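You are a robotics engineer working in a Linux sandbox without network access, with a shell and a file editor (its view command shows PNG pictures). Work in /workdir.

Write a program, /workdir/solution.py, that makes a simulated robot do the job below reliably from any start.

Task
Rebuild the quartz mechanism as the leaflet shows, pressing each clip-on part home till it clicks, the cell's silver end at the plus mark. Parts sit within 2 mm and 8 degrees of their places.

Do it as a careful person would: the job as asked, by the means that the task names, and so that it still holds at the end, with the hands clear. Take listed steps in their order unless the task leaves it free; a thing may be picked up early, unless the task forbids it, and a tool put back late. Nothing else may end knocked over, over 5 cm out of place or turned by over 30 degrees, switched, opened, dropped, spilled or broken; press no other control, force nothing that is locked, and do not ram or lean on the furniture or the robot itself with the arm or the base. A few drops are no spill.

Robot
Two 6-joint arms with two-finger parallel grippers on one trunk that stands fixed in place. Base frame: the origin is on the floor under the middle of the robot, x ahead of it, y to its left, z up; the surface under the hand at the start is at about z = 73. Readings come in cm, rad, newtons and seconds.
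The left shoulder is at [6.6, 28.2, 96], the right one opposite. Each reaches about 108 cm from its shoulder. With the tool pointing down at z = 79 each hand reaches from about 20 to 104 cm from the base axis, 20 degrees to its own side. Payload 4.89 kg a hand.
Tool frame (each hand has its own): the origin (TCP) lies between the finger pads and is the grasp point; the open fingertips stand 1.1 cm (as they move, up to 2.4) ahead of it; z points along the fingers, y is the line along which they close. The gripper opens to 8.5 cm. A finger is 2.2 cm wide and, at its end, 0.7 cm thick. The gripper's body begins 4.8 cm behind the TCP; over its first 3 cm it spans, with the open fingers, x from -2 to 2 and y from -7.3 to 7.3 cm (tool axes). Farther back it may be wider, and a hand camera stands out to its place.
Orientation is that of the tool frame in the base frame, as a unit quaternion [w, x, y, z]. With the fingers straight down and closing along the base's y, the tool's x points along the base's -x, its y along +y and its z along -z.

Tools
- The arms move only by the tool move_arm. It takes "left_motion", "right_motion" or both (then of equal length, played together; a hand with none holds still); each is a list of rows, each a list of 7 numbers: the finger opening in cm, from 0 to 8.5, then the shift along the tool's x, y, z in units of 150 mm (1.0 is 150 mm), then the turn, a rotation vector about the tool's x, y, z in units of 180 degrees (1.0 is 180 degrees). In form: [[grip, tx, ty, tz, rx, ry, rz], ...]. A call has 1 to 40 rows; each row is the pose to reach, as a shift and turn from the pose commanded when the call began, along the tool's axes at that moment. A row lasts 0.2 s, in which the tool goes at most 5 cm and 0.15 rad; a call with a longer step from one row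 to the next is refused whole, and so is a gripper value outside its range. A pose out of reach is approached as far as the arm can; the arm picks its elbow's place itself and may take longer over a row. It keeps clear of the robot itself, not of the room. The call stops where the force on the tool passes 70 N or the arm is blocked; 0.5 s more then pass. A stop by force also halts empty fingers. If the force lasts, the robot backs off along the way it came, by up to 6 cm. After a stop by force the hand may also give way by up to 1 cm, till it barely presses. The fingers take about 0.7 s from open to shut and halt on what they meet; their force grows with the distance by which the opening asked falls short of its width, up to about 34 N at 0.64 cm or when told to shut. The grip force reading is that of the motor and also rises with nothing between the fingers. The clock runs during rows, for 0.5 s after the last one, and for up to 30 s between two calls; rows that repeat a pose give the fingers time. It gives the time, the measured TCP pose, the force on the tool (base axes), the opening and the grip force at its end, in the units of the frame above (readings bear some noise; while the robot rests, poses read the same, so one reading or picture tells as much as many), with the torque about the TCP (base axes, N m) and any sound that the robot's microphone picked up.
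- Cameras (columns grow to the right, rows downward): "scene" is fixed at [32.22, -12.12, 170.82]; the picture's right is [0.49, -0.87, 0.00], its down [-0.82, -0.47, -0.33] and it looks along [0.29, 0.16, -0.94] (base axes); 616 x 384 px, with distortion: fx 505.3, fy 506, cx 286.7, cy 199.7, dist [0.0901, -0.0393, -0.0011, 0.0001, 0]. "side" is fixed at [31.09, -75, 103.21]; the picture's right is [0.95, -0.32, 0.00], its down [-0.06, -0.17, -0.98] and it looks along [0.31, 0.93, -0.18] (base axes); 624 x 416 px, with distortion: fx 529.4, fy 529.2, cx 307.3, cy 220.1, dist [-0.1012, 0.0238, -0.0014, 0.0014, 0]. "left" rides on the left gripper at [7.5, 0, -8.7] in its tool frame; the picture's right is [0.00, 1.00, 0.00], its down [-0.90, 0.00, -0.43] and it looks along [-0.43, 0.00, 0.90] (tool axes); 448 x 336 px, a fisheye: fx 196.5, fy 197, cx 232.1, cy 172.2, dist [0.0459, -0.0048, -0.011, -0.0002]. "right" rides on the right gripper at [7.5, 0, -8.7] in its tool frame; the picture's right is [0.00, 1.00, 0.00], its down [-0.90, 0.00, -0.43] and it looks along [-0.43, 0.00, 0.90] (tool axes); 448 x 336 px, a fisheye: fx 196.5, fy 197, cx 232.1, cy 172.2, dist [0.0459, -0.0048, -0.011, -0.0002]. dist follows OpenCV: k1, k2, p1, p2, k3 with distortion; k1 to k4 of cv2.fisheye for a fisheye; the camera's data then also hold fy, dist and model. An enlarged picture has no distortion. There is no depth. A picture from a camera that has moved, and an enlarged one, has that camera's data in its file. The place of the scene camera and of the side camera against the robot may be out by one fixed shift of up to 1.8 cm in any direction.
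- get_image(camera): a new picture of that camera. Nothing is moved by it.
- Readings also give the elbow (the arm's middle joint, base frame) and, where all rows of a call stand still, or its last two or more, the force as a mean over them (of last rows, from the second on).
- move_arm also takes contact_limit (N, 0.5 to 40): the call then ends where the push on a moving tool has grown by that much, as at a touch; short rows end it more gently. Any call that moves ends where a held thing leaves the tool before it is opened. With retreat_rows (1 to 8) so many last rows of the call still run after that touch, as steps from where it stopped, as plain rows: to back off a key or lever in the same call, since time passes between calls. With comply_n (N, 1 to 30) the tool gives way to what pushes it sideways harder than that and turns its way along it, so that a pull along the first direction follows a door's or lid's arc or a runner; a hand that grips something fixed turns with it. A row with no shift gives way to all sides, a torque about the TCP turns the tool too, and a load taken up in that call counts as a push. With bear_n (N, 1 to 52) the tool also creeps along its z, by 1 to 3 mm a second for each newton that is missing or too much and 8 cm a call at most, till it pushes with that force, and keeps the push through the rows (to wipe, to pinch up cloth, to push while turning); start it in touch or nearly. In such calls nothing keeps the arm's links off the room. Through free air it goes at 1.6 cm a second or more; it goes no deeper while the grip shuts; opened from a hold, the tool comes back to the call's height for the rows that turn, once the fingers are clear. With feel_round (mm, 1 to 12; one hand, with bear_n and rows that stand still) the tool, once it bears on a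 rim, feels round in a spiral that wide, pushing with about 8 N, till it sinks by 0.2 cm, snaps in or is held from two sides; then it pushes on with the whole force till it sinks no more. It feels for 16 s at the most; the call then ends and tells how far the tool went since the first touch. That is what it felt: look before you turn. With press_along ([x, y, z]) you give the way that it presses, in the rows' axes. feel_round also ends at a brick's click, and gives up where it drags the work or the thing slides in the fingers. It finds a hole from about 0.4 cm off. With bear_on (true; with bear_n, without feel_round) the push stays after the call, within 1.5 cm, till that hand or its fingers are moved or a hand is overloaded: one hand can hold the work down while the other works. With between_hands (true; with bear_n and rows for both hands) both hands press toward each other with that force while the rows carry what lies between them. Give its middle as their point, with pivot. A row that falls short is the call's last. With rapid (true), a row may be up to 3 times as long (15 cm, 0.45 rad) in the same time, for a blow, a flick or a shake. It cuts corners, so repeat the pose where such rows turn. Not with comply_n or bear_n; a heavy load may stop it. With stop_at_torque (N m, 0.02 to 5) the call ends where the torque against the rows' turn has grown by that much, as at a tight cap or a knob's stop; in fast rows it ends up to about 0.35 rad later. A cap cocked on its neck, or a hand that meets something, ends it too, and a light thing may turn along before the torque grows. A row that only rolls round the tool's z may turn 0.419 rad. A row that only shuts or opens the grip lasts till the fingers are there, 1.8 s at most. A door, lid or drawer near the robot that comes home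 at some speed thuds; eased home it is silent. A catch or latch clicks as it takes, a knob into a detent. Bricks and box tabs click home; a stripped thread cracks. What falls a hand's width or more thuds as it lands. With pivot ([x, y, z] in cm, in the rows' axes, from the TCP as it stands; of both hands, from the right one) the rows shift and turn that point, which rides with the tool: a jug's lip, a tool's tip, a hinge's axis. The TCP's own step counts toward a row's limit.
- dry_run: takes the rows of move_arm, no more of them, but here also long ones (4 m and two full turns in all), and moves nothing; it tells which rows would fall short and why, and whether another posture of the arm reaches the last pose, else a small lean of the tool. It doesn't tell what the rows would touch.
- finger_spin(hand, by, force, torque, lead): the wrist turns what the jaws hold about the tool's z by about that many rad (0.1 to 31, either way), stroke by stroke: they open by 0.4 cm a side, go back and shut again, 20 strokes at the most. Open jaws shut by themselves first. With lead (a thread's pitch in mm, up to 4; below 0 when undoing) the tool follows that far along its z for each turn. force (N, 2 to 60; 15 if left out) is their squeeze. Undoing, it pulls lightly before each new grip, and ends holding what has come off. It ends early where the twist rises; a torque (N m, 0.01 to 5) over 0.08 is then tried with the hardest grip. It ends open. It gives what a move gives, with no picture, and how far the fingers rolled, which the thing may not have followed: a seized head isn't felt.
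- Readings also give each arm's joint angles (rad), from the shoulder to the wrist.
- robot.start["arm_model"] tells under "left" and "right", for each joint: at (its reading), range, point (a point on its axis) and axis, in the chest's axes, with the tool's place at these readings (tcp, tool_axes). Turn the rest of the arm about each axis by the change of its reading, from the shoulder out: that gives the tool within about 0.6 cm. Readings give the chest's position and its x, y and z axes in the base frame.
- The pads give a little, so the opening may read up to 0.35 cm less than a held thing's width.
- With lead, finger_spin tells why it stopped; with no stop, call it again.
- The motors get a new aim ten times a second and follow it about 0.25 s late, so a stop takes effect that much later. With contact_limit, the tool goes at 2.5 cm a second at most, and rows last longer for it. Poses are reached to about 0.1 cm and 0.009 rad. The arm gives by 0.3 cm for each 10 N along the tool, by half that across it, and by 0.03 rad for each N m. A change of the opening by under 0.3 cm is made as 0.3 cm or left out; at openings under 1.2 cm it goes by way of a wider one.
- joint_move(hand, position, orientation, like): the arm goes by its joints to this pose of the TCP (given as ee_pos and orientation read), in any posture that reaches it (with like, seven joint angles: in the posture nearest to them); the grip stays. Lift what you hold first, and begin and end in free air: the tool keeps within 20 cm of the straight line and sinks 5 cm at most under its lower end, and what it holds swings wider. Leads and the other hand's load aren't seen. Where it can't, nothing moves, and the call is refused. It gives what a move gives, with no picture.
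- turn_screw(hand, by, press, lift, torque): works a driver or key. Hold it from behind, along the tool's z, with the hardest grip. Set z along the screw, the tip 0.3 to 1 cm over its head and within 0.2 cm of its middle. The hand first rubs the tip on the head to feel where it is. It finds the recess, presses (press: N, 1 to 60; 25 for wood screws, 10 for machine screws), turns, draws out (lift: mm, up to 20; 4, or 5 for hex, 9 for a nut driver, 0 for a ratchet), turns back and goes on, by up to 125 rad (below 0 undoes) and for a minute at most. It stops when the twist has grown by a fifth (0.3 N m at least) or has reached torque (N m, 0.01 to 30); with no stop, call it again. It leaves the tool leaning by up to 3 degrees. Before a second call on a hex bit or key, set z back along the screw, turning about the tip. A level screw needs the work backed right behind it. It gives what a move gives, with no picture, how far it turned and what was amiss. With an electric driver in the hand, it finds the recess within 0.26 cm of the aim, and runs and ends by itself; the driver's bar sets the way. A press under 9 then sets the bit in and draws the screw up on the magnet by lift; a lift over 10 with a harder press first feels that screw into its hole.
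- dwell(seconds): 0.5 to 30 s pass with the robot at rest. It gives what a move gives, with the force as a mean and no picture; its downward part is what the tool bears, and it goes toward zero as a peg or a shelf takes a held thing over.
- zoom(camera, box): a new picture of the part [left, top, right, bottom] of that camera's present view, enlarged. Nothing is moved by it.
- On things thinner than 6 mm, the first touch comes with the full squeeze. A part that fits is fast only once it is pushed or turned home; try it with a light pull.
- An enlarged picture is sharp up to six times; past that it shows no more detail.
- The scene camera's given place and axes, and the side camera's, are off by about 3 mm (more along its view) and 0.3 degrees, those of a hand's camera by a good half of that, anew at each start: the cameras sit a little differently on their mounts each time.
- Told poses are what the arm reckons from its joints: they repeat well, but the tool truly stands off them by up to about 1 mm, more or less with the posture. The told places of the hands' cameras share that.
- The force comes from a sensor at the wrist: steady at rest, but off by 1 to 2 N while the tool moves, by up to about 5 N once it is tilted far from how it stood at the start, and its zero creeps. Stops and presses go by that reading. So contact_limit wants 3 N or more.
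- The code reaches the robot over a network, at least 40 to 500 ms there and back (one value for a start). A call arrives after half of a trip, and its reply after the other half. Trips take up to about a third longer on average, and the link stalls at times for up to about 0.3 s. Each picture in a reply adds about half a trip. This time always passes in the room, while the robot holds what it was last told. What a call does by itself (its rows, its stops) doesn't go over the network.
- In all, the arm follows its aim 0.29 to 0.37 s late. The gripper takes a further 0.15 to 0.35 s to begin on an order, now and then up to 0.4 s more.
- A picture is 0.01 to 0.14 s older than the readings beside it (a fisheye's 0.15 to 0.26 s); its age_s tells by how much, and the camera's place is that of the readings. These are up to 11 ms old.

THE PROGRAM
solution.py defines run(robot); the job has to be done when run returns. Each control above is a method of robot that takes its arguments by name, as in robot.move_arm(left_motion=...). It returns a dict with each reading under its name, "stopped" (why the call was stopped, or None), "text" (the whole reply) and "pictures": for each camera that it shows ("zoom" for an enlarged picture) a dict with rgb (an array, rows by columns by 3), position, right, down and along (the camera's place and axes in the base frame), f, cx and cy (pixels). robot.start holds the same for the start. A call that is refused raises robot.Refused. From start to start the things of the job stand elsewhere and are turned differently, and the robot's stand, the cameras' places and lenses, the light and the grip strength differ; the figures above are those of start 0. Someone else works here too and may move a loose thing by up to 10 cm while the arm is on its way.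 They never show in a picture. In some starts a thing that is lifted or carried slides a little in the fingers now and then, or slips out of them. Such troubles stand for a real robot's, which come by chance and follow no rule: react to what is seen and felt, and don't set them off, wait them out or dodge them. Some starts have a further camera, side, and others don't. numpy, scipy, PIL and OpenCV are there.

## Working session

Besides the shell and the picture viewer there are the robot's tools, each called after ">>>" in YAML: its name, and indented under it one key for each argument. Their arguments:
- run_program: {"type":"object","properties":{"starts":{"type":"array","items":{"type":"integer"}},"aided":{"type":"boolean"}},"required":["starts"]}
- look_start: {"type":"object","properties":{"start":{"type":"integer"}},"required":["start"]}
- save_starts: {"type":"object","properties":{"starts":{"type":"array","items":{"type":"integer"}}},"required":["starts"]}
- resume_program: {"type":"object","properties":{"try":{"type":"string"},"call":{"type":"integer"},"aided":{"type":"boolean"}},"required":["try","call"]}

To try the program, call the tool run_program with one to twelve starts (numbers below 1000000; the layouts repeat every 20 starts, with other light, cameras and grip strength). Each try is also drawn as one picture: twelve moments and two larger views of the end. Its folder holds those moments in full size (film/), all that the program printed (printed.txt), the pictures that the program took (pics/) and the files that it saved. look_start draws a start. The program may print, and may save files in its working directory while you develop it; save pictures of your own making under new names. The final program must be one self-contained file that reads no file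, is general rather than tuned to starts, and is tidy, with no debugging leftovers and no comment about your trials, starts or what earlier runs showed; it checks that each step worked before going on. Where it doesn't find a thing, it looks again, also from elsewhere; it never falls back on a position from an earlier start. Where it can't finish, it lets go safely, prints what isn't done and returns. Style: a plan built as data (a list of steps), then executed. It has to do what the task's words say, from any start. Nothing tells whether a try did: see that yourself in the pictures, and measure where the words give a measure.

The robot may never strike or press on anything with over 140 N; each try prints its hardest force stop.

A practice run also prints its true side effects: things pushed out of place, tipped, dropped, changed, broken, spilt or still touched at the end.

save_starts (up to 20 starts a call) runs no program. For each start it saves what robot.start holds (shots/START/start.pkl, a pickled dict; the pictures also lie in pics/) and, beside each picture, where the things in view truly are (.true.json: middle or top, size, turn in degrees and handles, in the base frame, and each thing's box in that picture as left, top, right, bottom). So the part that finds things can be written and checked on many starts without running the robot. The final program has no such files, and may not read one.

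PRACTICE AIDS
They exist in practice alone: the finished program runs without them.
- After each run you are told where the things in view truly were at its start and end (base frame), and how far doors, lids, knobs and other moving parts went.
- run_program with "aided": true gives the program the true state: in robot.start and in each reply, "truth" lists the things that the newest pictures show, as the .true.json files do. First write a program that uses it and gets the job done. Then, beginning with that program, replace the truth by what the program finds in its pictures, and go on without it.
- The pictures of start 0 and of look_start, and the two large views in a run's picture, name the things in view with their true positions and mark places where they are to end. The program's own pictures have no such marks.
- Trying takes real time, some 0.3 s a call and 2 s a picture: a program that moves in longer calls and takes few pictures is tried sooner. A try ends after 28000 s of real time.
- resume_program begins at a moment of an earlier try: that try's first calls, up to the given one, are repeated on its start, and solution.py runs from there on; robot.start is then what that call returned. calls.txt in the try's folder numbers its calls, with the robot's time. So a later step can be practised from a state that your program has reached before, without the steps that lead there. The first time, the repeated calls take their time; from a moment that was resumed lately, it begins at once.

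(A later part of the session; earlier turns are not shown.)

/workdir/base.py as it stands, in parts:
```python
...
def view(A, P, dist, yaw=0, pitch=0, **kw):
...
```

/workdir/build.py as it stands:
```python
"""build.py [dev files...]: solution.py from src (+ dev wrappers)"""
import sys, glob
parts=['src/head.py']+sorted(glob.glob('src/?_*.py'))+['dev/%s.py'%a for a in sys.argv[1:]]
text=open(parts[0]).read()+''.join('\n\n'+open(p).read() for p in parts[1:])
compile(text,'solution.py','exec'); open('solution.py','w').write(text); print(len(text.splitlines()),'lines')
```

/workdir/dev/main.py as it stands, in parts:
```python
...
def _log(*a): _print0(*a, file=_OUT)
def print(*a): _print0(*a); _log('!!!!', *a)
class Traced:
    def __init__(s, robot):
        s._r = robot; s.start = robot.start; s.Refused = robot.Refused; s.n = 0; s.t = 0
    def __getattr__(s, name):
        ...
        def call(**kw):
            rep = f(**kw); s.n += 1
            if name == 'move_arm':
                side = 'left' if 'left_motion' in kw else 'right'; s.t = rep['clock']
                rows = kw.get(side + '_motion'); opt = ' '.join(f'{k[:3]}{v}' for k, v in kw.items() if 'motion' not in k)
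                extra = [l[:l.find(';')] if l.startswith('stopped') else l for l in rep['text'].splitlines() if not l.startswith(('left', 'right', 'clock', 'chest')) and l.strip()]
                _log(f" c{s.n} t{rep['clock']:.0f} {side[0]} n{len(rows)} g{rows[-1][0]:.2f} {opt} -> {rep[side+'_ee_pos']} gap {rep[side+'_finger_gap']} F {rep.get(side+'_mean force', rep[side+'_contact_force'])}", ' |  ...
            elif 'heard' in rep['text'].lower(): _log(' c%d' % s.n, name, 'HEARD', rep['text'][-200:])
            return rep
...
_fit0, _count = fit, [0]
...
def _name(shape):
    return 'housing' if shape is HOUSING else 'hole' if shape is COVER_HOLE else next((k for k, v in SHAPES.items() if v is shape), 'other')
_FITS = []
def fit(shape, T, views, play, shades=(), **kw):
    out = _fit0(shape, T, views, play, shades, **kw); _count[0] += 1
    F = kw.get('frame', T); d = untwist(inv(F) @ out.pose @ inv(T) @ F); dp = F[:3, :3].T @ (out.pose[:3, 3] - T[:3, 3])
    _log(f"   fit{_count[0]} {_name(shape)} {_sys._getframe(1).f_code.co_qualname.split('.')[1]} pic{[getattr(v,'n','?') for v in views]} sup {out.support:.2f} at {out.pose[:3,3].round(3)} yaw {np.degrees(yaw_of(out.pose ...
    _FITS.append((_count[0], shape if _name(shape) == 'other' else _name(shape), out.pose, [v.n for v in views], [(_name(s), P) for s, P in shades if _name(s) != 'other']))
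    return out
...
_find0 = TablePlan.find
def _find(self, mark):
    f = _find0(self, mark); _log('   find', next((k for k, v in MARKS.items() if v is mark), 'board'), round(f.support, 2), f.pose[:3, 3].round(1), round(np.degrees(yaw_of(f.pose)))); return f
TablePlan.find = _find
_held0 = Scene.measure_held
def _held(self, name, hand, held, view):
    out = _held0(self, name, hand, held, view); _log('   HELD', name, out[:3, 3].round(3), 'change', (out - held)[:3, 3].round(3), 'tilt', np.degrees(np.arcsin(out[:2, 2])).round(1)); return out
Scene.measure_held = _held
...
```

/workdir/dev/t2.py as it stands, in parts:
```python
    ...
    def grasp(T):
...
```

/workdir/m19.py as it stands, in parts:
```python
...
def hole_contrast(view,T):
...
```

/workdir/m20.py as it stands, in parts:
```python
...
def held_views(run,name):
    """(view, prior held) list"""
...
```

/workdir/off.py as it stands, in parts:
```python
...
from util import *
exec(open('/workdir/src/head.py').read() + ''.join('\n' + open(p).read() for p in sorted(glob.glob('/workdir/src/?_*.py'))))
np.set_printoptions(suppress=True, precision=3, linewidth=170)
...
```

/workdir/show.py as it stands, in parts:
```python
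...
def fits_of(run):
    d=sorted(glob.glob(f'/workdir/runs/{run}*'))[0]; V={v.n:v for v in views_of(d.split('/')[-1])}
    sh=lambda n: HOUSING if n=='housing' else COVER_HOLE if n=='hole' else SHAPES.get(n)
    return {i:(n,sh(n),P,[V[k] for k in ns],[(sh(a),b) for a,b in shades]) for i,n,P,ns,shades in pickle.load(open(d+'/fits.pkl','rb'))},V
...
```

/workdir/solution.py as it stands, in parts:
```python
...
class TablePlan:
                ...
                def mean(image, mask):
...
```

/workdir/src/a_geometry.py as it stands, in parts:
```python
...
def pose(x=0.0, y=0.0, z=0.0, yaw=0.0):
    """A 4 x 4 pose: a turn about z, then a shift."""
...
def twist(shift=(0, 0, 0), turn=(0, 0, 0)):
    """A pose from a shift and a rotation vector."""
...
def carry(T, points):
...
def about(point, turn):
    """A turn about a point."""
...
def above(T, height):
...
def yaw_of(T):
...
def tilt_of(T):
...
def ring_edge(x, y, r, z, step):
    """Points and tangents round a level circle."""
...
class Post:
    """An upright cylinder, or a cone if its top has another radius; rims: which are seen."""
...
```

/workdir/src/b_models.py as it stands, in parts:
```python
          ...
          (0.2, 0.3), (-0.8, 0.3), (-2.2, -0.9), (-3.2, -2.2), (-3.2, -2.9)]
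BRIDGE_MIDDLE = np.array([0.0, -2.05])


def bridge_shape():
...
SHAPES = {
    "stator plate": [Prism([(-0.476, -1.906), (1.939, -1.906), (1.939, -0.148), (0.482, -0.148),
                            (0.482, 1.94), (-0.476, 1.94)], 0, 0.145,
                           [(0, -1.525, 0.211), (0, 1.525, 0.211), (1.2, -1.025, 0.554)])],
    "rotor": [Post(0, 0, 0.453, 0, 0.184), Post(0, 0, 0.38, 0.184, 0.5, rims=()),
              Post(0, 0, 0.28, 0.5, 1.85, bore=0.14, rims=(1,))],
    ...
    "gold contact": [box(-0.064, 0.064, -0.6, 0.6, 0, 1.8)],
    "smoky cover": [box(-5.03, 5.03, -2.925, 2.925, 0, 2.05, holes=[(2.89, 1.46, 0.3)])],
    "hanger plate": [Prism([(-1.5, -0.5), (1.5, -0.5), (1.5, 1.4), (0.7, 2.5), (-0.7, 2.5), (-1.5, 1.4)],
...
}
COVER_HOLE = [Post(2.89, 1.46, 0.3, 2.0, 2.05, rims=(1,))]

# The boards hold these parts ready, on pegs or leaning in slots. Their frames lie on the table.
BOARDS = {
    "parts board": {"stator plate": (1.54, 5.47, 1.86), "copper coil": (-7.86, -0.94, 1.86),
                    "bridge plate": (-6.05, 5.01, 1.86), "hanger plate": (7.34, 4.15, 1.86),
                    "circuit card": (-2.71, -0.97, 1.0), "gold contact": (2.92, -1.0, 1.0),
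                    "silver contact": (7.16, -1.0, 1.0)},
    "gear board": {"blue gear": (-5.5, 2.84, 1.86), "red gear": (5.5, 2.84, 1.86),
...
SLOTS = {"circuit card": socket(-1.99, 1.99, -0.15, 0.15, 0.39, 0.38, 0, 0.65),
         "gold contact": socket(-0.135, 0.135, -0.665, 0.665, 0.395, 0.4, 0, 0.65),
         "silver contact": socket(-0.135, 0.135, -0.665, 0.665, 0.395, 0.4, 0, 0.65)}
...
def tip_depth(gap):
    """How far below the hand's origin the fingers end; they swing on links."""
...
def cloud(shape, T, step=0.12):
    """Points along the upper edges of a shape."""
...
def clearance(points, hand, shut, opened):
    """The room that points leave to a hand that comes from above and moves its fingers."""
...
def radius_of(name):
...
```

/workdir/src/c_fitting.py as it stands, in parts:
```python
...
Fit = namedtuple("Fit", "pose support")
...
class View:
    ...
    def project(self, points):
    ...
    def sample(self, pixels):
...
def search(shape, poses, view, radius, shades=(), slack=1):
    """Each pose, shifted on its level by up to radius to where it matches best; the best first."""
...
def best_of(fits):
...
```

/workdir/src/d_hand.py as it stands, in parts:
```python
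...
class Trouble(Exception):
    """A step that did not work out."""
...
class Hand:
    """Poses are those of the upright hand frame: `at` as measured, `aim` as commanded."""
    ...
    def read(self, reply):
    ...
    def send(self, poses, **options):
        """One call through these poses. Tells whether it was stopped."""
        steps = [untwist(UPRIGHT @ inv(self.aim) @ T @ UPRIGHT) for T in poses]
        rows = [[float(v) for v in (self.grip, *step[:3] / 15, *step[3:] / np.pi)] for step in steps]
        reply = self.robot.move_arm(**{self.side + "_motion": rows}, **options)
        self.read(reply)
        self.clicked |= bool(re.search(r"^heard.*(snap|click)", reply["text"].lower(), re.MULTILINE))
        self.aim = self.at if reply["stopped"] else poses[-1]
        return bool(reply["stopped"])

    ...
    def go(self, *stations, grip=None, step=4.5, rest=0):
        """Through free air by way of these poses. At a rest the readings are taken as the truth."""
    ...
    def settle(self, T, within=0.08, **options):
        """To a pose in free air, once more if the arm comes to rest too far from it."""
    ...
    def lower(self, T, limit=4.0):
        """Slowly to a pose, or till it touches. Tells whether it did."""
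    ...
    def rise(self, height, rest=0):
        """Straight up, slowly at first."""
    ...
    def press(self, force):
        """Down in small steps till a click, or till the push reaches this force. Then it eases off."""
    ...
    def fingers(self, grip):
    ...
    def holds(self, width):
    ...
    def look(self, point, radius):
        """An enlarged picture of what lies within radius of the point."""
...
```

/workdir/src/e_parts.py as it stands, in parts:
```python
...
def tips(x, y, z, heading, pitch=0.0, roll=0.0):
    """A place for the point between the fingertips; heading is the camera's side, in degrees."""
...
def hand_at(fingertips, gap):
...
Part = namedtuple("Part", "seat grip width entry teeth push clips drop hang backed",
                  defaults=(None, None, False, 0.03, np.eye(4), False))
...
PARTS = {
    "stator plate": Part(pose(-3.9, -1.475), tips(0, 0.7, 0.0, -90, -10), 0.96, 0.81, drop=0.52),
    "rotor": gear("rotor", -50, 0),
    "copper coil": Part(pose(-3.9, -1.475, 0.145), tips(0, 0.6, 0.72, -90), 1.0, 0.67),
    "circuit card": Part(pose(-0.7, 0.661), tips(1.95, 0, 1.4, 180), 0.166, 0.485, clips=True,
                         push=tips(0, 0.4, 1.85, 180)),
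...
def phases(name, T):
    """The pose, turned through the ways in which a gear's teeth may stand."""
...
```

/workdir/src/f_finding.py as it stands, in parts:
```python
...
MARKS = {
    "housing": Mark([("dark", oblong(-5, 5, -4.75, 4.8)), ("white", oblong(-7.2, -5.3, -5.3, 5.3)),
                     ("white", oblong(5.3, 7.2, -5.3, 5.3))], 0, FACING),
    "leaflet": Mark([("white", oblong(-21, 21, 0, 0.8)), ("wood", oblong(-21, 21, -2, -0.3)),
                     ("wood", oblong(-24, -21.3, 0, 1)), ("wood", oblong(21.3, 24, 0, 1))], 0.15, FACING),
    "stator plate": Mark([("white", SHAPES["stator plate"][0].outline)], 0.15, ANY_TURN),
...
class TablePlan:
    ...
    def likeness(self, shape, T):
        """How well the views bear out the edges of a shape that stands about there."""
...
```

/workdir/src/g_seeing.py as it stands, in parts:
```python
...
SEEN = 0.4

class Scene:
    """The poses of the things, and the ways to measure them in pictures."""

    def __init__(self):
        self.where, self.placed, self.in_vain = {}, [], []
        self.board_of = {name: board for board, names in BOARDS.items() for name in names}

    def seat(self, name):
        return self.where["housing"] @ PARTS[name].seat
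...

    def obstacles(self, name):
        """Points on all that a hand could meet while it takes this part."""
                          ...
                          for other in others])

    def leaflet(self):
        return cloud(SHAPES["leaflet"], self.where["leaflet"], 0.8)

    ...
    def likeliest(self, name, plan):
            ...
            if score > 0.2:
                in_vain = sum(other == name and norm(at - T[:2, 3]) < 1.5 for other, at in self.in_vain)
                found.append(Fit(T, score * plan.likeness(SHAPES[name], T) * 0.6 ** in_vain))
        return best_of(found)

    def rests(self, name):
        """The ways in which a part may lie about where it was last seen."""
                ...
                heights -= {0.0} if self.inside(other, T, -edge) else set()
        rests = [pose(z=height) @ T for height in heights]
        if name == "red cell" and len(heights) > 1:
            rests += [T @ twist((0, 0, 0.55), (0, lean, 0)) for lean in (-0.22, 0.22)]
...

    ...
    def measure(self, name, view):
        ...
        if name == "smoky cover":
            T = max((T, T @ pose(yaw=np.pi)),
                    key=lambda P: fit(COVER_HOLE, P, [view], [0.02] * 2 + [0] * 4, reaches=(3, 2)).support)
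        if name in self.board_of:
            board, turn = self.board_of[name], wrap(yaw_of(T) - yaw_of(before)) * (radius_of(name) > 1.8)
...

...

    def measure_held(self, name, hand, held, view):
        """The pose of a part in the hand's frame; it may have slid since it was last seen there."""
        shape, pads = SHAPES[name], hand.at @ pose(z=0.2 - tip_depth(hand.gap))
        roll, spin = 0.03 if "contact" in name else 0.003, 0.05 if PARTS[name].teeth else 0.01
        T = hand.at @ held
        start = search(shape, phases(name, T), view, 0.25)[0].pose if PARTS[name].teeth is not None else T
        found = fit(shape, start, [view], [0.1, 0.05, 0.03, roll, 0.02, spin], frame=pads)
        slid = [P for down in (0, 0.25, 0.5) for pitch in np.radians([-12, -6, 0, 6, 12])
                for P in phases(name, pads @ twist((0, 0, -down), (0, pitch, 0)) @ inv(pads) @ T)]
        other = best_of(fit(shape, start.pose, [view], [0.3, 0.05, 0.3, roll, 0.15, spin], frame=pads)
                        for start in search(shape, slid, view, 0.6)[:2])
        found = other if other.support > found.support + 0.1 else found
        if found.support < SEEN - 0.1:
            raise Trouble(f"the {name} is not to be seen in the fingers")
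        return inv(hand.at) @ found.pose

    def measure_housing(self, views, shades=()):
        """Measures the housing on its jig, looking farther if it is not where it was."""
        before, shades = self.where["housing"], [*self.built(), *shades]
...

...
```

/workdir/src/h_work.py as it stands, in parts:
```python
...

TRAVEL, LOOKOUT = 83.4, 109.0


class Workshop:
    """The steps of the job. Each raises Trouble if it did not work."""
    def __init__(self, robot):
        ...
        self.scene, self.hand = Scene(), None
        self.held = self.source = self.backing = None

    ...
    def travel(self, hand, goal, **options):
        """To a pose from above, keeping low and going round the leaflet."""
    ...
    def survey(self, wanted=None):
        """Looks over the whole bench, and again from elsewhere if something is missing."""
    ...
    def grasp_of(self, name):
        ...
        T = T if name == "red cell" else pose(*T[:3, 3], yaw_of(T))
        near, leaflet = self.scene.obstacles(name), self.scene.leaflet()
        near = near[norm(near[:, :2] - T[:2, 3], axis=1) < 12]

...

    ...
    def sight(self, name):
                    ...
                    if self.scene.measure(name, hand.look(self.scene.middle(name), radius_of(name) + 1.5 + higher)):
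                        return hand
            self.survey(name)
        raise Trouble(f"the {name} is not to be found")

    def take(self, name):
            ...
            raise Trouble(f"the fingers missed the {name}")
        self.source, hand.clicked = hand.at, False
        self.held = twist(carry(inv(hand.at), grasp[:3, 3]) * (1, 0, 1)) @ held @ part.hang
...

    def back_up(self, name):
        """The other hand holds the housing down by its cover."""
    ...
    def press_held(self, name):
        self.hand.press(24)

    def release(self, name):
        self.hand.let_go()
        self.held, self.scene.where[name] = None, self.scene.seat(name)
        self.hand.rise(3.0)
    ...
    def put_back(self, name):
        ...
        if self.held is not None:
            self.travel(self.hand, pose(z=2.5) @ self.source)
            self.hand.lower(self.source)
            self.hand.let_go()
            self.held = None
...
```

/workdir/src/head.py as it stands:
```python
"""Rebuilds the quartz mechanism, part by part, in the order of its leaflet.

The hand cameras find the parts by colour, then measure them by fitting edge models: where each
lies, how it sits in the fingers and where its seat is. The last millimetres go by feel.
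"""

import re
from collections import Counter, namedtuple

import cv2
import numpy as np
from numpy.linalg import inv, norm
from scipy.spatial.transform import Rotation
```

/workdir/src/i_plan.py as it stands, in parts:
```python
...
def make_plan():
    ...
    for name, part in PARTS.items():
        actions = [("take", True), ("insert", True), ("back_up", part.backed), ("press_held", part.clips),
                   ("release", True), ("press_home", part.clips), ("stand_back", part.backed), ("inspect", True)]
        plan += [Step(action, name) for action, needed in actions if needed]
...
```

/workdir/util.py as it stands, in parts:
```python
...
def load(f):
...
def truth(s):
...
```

```bash
cd /workdir && python3 - <<'EOF'
def sub(p,old,new,cnt=1):
    s=open(p).read(); assert s.count(old)>=1,(p,old); open(p,'w').write(s.replace(old,new) if cnt==0 else s.replace(old,new,cnt))
sub('src/e_parts.py','Part(pose(-3.9, -1.475), tips(0, 0.7, 0.0, -90, -10), 0.96, 0.81, drop=0.52)','Part(pose(-3.9, -1.475), tips(0, 0.68, 0.07, -90, -18), 0.96, 0.81, drop=0.62)')
sub('src/b_models.py','holes=[(2.89, 1.46, 0.3)])]','holes=[(*COVER_HOLE, 0.3)])]')
sub('src/b_models.py','COVER_HOLE = [Post(2.89, 1.46, 0.3, 2.0, 2.05, rims=(1,))]\n','')
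sub('src/b_models.py','BRIDGE_MIDDLE = np.array([0.0, -2.05])\n','BRIDGE_MIDDLE = np.array([0.0, -2.05])\nCOVER_HOLE = np.array([2.89, 1.46])\n')
sub('src/g_seeing.py','''            T = max((T, T @ pose(yaw=np.pi)),
                    key=lambda P: fit(COVER_HOLE, P, [view], [0.02] * 2 + [0] * 4, reaches=(3, 2)).support)
''','''            T = max((T, T @ pose(yaw=np.pi)), key=lambda P: hole_contrast(view, P))
''')
sub('src/g_seeing.py','''class Scene:''','''def hole_contrast(view, cover):
    """How much the place of the cover's hole differs, all round, from the plastic beside it."""
    rings = np.array([[ring_edge(*COVER_HOLE, r, 2.05, r * np.pi / 8)[:, :3] for r in radii]
                      for radii in ((0.08, 0.14, 0.2), (0.39, 0.45, 0.51))])
    contrasts = []
    for shift in product((-0.08, 0, 0.08), (-0.08, 0, 0.08), [0]):
        inner, outer = (np.log(view.sample(pixels).mean(axis=0) + 4)
                        for pixels in view.project(carry(cover, rings + shift)))
        contrasts.append(np.percentile(norm(inner - outer, axis=1), 30))
    return max(contrasts)


class Scene:''')
sub('src/head.py','from collections import Counter, namedtuple\n','from collections import Counter, namedtuple\nfrom itertools import product\n')
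sub('src/d_hand.py','''        self.clicked |= bool(re.search(r"^heard.*(snap|click)", reply["text"].lower(), re.MULTILINE))
''','''        for sound in re.findall("snap|click|pop", "".join(re.findall("(?m)^heard.*", reply["text"].lower()))):
            self.clicked = sound != "pop"
''')
s=open('src/g_seeing.py').read()
old=s[s.index("    def measure_held("):s.index("    def measure_housing(")]
new='''    def measure_held(self, name, hand, held, view, slid=False):
        """The pose of a part in the hand's frame, near where it was or, if it may have slid, farther off."""
        shape, pads = SHAPES[name], hand.at @ pose(z=0.2 - tip_depth(hand.gap))
        roll, spin = 0.03 if "contact" in name else 0.003, 0.05 if PARTS[name].teeth else 0.01
        T = hand.at @ held
        if PARTS[name].teeth is not None:
            starts = [search(shape, phases(name, T), view, 0.25)[0].pose]
        elif "contact" in name:
            starts = [T @ about((0, 0, 1.55), (0, turn, 0)) for turn in (-0.08, -0.04, 0, 0.04, 0.08)]
        else:
            starts = [T]
        found = best_of(fit(shape, start, [view], [0.1, 0.05, 0.03, roll, 0.02, spin], frame=pads) for start in starts)
        if slid:
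            starts = [P for down in (0, 0.25, 0.5) for pitch in np.radians([-12, -6, 0, 6, 12])
                      for P in phases(name, pads @ twist((0, 0, -down), (0, pitch, 0)) @ inv(pads) @ T)]
            other = best_of(fit(shape, start.pose, [view], [0.3, 0.05, 0.3, roll, 0.15, spin], frame=pads)
                            for start in search(shape, starts, view, 0.6)[:2])
            found = other if other.support > found.support + 0.15 else found
        if found.support < SEEN - 0.1:
            raise Trouble(f"the {name} is not seen where it was in the fingers")
        return inv(hand.at) @ found.pose

'''
open('src/g_seeing.py','w').write(s.replace(old,new))
EOF
cat > m21.py <<'EOF'
from m20 import *
import types
name=sys.argv[1]
for run in sys.argv[2:]:
    hv=held_views(run,name)
    if not hv: continue
    v,P=hv[0]; part=PARTS[name]; held=inv(hand_at(part.grip,part.width))@part.hang
    pads=v.at@pose(z=.2-tip_depth(v.gap)); T=v.at@held; out=[]
    for turn in (-0.08,-0.04,0,.04,.08):
        f=fit(SHAPES[name],T@about((0,0,1.55),(0,turn,0)),[v],[0.1, 0.05, 0.03, .03, 0.02, .01],frame=pads); h=inv(v.at)@f.pose
        out.append(f'{f.support:.2f} {h[:3,3].round(2)} {np.degrees(np.arcsin(h[1,2])):.1f}')
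    print(run[9:],v.gap,' | '.join(out))
EOF
python3 m21.py "silver contact" 026_start3 026_start6 026_start10 025_start5; python3 m21.py "gold contact" 026_start3 026_start6 025_start5
```

```text
3 0.13 0.30 [ 0.31  0.   -3.82] -0.0 | 0.29 [ 0.31 -0.09 -3.82] 2.6 | 0.41 [ 0.31 -0.11 -3.81] 4.9 | 0.33 [ 0.31 -0.18 -3.8 ] 7.4 | 0.29 [ 0.31 -0.25 -3.8 ] 9.5
6 0.16 0.65 [ 0.3  -0.03 -3.82] 0.0 | 0.48 [ 0.3  -0.1  -3.81] 4.1 | 0.50 [ 0.3  -0.12 -3.81] 4.8 | 0.41 [ 0.31 -0.16 -3.81] 6.2 | 0.34 [ 0.3  -0.26 -3.8 ] 9.3
10 0.11 0.79 [ 0.29 -0.05 -3.82] 1.1 | 0.79 [ 0.29 -0.05 -3.82] 1.4 | 0.32 [ 0.34 -0.12 -3.81] 5.3 | 0.16 [ 0.34 -0.18 -3.81] 7.1 | 0.18 [ 0.34 -0.25 -3.8 ] 9.3
5 0.13 0.38 [ 0.3   0.03 -3.82] 0.3 | 0.82 [ 0.3  -0.1  -3.81] 3.5 | 0.57 [ 0.31 -0.12 -3.81] 5.0 | 0.48 [ 0.31 -0.13 -3.81] 5.5 | 0.25 [ 0.32 -0.25 -3.8 ] 9.3
3 0.13 0.33 [ 0.3   0.28 -3.79] -9.6 | 0.36 [ 0.3   0.14 -3.81] -5.2 | 0.42 [ 0.3   0.12 -3.81] -4.4 | 0.65 [ 0.3   0.1  -3.81] -2.7 | 0.70 [ 0.3   0.05 -3.82] -0.1
6 0.12 0.31 [ 0.33  0.26 -3.8 ] -9.4 | 0.41 [ 0.28  0.16 -3.8 ] -6.3 | 0.66 [ 0.27  0.11 -3.81] -3.2 | 0.68 [ 0.27  0.1  -3.81] -2.7 | 0.31 [ 0.27 -0.01 -3.81] 0.1
5 0.16 0.42 [ 0.35  0.23 -3.8 ] -8.6 | 0.48 [ 0.27  0.18 -3.8 ] -6.8 | 0.46 [ 0.26  0.15 -3.8 ] -6.1 | 0.46 [ 0.27  0.06 -3.81] -3.2 | 0.32 [ 0.26 -0.   -3.81] -0.1
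```

```bash
cd /workdir && python3 - <<'EOF'
def sub(p,old,new,cnt=1):
    s=open(p).read(); assert s.count(old)>=1,(p,old); open(p,'w').write(s.replace(old,new) if cnt==0 else s.replace(old,new,cnt))
def between(p,a,b,new):
    s=open(p).read(); i=s.index(a); j=s.index(b,i) if b else len(s); open(p,'w').write(s[:i]+new+s[j:])
between('src/g_seeing.py',"    def measure_held(","    def measure_housing(",'''    def measure_held(self, name, hand, held, view):
        """Fits a part in the hand's frame; it may have slid since it was last seen there."""
        shape, pads = SHAPES[name], hand.at @ pose(z=0.2 - tip_depth(hand.gap))
        roll, spin = 0.03 if "contact" in name else 0.003, 0.05 if PARTS[name].teeth else 0.01
        starts = [hand.at @ held]
        if PARTS[name].teeth is not None:
            starts = [search(shape, phases(name, starts[0]), view, 0.25)[0].pose]
        elif "contact" in name:
            starts = [starts[0] @ about((0, 0, 1.55), (0, turn, 0)) for turn in (-0.08, -0.04, 0, 0.04, 0.08)]
        near = best_of(fit(shape, T, [view], [0.1, 0.05, 0.03, roll, 0.02, spin], frame=pads) for T in starts)
        starts = [P for down in (0, 0.25, 0.5) for pitch in np.radians([-12, -6, 0, 6, 12])
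                  for P in phases(name, pads @ twist((0, 0, -down), (0, pitch, 0)) @ inv(pads) @ near.pose)]
        slid = best_of(fit(shape, start.pose, [view], [0.3, 0.05, 0.3, roll, 0.15, spin], frame=pads)
                       for start in search(shape, starts, view, 0.6)[:2])
        found = slid if slid.support > near.support + 0.15 else near
        return Fit(inv(hand.at) @ found.pose, found.support)

''')
between('src/g_seeing.py',"    def obstacles(","    def leaflet(",'''    def obstacles(self, *left_out):
        """Points on all that stands on the bench."""
        return np.vstack([cloud(SHAPES[name], T) for name, T in self.where.items()
                          if name not in (*left_out, "leaflet")])

''')
sub('src/g_seeing.py','''    def rests(self''','''    def doubt(self, name):
        """A part was not found where it was thought to be."""
        at = self.where[name][:2, 3]
        if name in MARKS and self.times_in_vain(name, at):
            self.board_of.pop(name, None)
        self.in_vain.append((name, at))

    def times_in_vain(self, name, at):
        return sum(other == name and norm(place - at) < 1.5 for other, place in self.in_vain)

    def rests(self''')
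sub('src/g_seeing.py','''                in_vain = sum(other == name and norm(at - T[:2, 3]) < 1.5 for other, at in self.in_vain)
                found.append(Fit(T, score * plan.likeness(SHAPES[name], T) * 0.6 ** in_vain))
''','''                score *= plan.likeness(SHAPES[name], T) * 0.7 ** self.times_in_vain(name, T[:2, 3])
                found.append(Fit(T, score))
''')
sub('src/g_seeing.py','''        rests = [pose(z=height) @ T for height in heights]
''','''        for board, places in BOARDS.items():
            if name in places and norm(carry(self.where[board], places[name])[:2] - T[:2, 3]) < 1.5:
                heights.add(places[name][2])
        rests = [pose(z=height) @ T for height in heights]
''')
p='src/h_work.py'
sub(p,"self.scene.obstacles(name), self.scene.leaflet()","self.scene.obstacles(name, self.scene.board_of.get(name)), self.scene.leaflet()")
sub(p,'''                        return hand
            self.survey(name)''','''                        return hand
                self.scene.doubt(name)
            self.survey(name)''')
between(p,"        self.source, hand.clicked = hand.at, False","    def back_up(",'''        self.source, hand.clicked = grasp @ held, False
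        self.held = twist(carry(inv(hand.at), grasp[:3, 3]) * (1, 0, 1)) @ held @ part.hang
        self.scene.board_of.pop(name, None)
        hand.rise(2.5)
        self.check_hold(name)

    def check_hold(self, name):
        if not self.hand.holds(PARTS[name].width):
            raise Trouble(f"the {name} is not in the fingers")

    def look_in_hand(self, name):
        self.check_hold(name)
        hand = self.hand
        view = hand.look(carry(hand.at @ self.held, (0, 0, 0.4)), radius_of(name) + 1.5)
        return view, self.scene.measure_held(name, hand, self.held, view)

    def over_bare_wood(self, name):
        """A pose near the housing in which the camera sees nothing else behind the held part."""
        hand, housing = self.hand, self.scene.where["housing"]
        T = above(self.seated_hand(name, housing), TRAVEL)
        eye, middle = (T @ hand.mount)[:3, 3], carry(T @ self.held, (0, 0, 0.6))
        clutter, leaflet, enough = self.scene.obstacles(name), self.scene.leaflet(), 1.2 * radius_of(name) + 1.6
        shrink = (middle[2] - eye[2]) / (clutter[:, 2:] - eye[2])

        def merit(shift):
            room = norm(eye + (clutter - shift - eye) * shrink - middle, axis=1).min()
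            return min(room, enough) - 0.04 * norm(shift)

        shifts = [housing[:3, :3] @ shift for shift in product(range(-16, 17), range(-13, 5), [0])]
        for spot in (twist(shift) @ T for shift in sorted(shifts, key=merit, reverse=True)):
            within_reach = norm(spot[:2, 3] - hand.pivot) < 84 and hand.sign * spot[1, 3] > -20
            if within_reach and clearance(leaflet, spot, 0, 8.5) > 2.5:
                return spot
        return T

    def examine(self, name):
        """Measures how the part sits in the fingers."""
        self.travel(self.hand, self.over_bare_wood(name), rest=3)
        _, found = self.look_in_hand(name)
        if found.support < SEEN - 0.1:
            raise Trouble(f"the {name} is not to be seen in the fingers")
        self.held = found.pose

    # ---- fitting it

    def seated_hand(self, name, housing):
        """The hand's pose when the part that it holds is home."""
        part, held = PARTS[name], self.held
        if part.teeth is not None:
            held = held @ pose(yaw=-yaw_of(held) - yaw_of(part.grip))
        return housing @ part.seat @ inv(held)

    def line_up(self, name):
        """Brings the part just over its seat. If it seems to have slid on the way, it is examined anew."""
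        part, hand, scene = PARTS[name], self.hand, self.scene
        hover = max(part.entry + 0.5, {"stator plate": 2.6, "rotor": 2.6, "smoky cover": 3.2}.get(name, 0))
        for again in (True, False):
            self.travel(hand, pose(z=hover) @ self.seated_hand(name, scene.where["housing"]), rest=3)
            view, found = self.look_in_hand(name)
            if not again or norm((found.pose - self.held)[:3, 3]) < 0.1:
                break
            self.examine(name)
        views = [hand.look(scene.where["housing"][:3, 3], 7.5), view]
        self.home = self.seated_hand(name, scene.measure_housing(views, [(SHAPES[name], hand.at @ self.held)]))
        ready = pose(z=part.entry + 0.25) @ self.home
        if hover > part.entry + 0.8:
            hand.go(above(self.home, hand.aim[2, 3]))
            if hand.lower(ready):
                raise Trouble(f"the way down is blocked for the {name}")
        hand.settle(ready, 0.07)

    def insert(self, name):
        """Sets the part on its pins or into its slot, feeling round the place that the camera gives."""
        part, hand, home = PARTS[name], self.hand, self.home
        deepest = max(part.entry - 0.45, part.drop - 0.08)
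        heights = [*part.entry + np.array([0.25, 0.25, 0.05, -0.1]), part.entry / 2 + deepest / 2, deepest, deepest]
        for x, y in FEELING:
            hand.send([twist(home[:3, :3] @ (x, y, 0) + (0, 0, height)) @ home for height in heights])
            self.check_hold(name)
            if hand.clicked or hand.at[2, 3] - home[2, 3] < max(part.entry - 0.17, part.drop + 0.13):
                break
            hand.send([pose(z=part.entry + 0.25 - deepest) @ hand.aim])
        else:
            raise Trouble(f"the {name} does not go in")
        end = twist((*(0.012 * hand.force[:2]), part.drop - deepest)) @ hand.aim
        if end[2, 3] < hand.aim[2, 3] - 0.3:
            hand.lower(end, 8.0)
        else:
            hand.send([end] * 2)

''')
sub(p,'''        self.hand.press(24)
''','''        """A thin part is kept in the fingers till it has clicked."""
        self.hand.press(18 if name in SLOTS else 24)
        if name in SLOTS and not self.hand.clicked:
            raise Trouble(f"the {name} did not click")
''')
sub(p,"TRAVEL, LOOKOUT = 83.4, 109.0\n","TRAVEL, LOOKOUT = 83.4, 109.0\nFEELING = [(0, 0)] * 2 + [far * np.array(way) for far in (0.08, 0.16) for way in ((1, 0), (-1, 0), (0, 1), (0, -1))]\n")
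sub(p,"self.held = self.source = self.backing = None","self.held = self.source = self.home = self.backing = None")
sub(p,'''            self.travel(self.hand, pose(z=2.5) @ self.source)
            self.hand.lower(self.source)
''','''            self.travel(self.hand, pose(z=2.5) @ self.source @ inv(self.held))
            self.hand.lower(self.source @ inv(self.held))
''')
sub('src/i_plan.py','''[("take", True), ("insert", True), ("back_up", part.backed), ("press_held", part.clips),
                   ("release", True), ("press_home", part.clips), ("stand_back", part.backed), ("inspect", True)]''','''[("take", True), ("examine", True), ("line_up", True), ("insert", True), ("back_up", part.backed),
                   ("press_held", part.clips), ("release", True), ("press_home", part.clips),
                   ("stand_back", part.backed), ("inspect", True)]''')
p='dev/main.py'
sub(p," else 'hole' if shape is COVER_HOLE","")
between(p,"def _find(self, mark):","TablePlan.find = _find",'''def _find(self, mark, count=1):
    fs = _find0(self, mark, count); f = fs[0]; _log('   find', next((k for k, v in MARKS.items() if v is mark), 'board'), round(f.support, 2), f.pose[:3, 3].round(1), round(np.degrees(yaw_of(f.pose)))); return fs
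_lik0 = Scene.likeliest
def _lik(self, name, plan):
    f = _lik0(self, name, plan); _log('   LIKELIEST', name, round(f.support, 2), None if f.pose is None else f.pose[:3, 3].round(1)); return f
Scene.likeliest = _lik
_hc0 = hole_contrast
def hole_contrast(v, T):
    c = _hc0(v, T); _log('   HOLE', round(c, 2)); return c
''')
sub(p,"    out = _held0(self, name, hand, held, view); _log('   HELD', name, out[:3, 3].round(3), 'change', (out - held)[:3, 3].round(3), 'tilt', np.degrees(np.arcsin(out[:2, 2])).round(1)); return out",
"""    f = _held0(self, name, hand, held, view); out = f.pose; _log('   HELD', name, out[:3, 3].round(3), 'change', (out - held)[:3, 3].round(3), 'tilt', np.degrees(np.arcsin(out[:2, 2])).round(1), 'sup', round(f.support, 2), 'pic', view.n)
    for t in hand.robot.truth or []:
        if t['name'] == name: _log('   TRUE', t['centre'], t['tilt'], 'inhand', carry(inv(hand.at), t['centre']).round(2), 'seen', carry(out, (0, 0, t['size'][2] / 2)).round(2))
    return f""")
sub(p,"s.n = 0; s.t = 0","s.n = 0; s.t = 0; s.truth = None")
sub(p,"rep = f(**kw); s.n += 1\n","rep = f(**kw); s.n += 1; s.truth = rep.get('truth')\n")
sub(p,"    _log(f\"   fit{_count[0]}","    if 'likeness' in _sys._getframe(1).f_code.co_qualname: return out\n    _log(f\"   fit{_count[0]}")
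sub('show.py'," else COVER_HOLE if n=='hole'","")
sub('src/h_work.py',"""        self.held, self.scene.where[name] = None, self.scene.seat(name)""","""        self.held, self.scene.where[name] = None, self.scene.seat(name)""")
EOF
python3 build.py main; grep -n "tilt_of" src/*.py
```

```text
1546 lines
src/a_geometry.py:39:def tilt_of(T):
```

```bash
cd /workdir && python3 - <<'EOF'
s=open('dev/main.py').read()
s=s.replace("s.truth = rep.get('truth')\n","s.truth = rep.get('truth'); s.truth = s.truth.get('things') if isinstance(s.truth, dict) else s.truth\n")
open('dev/main.py','w').write(s)
s=open('src/a_geometry.py').read()
s=s.replace('''def tilt_of(T):
    return np.arccos(np.clip(T[2, 2], -1, 1))


''','')
open('src/a_geometry.py','w').write(s)
EOF
python3 build.py main && cat > m22.py <<'EOF'
from off import *
import time,types
st=pickle.load(open(sorted(glob.glob('/workdir/runs/026_start3/ck*.pkl'),key=lambda f:int(f.split('ck')[-1][:-4]))[int(10)],'rb'))
shop=Workshop.__new__(Workshop); shop.scene=Scene(); shop.scene.__dict__.update(st['scene'])
h=Hand.__new__(Hand); h.__dict__.update(st['hands'][0]); shop.hand=h
for name in ['silver contact','smoky cover','red cell']:
    p=PARTS[name]; shop.held=inv(hand_at(p.grip,p.width)); t0=time.time(); T=shop.over_bare_wood(name)
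    print(name,(inv(shop.scene.where['housing'])@T)[:3,3],time.time()-t0)
EOF
python3 m22.py
```

```text
1542 lines
silver contact [-2.692  6.651  8.93 ] 0.2036910057067871
smoky cover [ 16.   -14.8    8.93] 0.20336365699768066
red cell [-8.     7.351  8.93 ] 0.19960689544677734
```

```bash
cd /workdir && python3 - <<'EOF'
s=open('src/h_work.py').read()
s=s.replace('''        clutter, leaflet, enough = self.scene.obstacles(name), self.scene.leaflet(), 1.2 * radius_of(name) + 1.6
''','''        leaflet, enough = self.scene.leaflet(), 1.2 * radius_of(name) + 1.6
        clutter = np.vstack([self.scene.obstacles(name), leaflet[leaflet[:, 2] < middle[2]]])
''')
open('src/h_work.py','w').write(s)
EOF
python3 build.py main; python3 m22.py
```

```text
1543 lines
silver contact [-2.692  6.651  8.93 ] 0.21652531623840332
smoky cover [ 16.   -14.8    8.93] 0.21410727500915527
red cell [-8.     7.351  8.93 ] 0.2125389575958252
```

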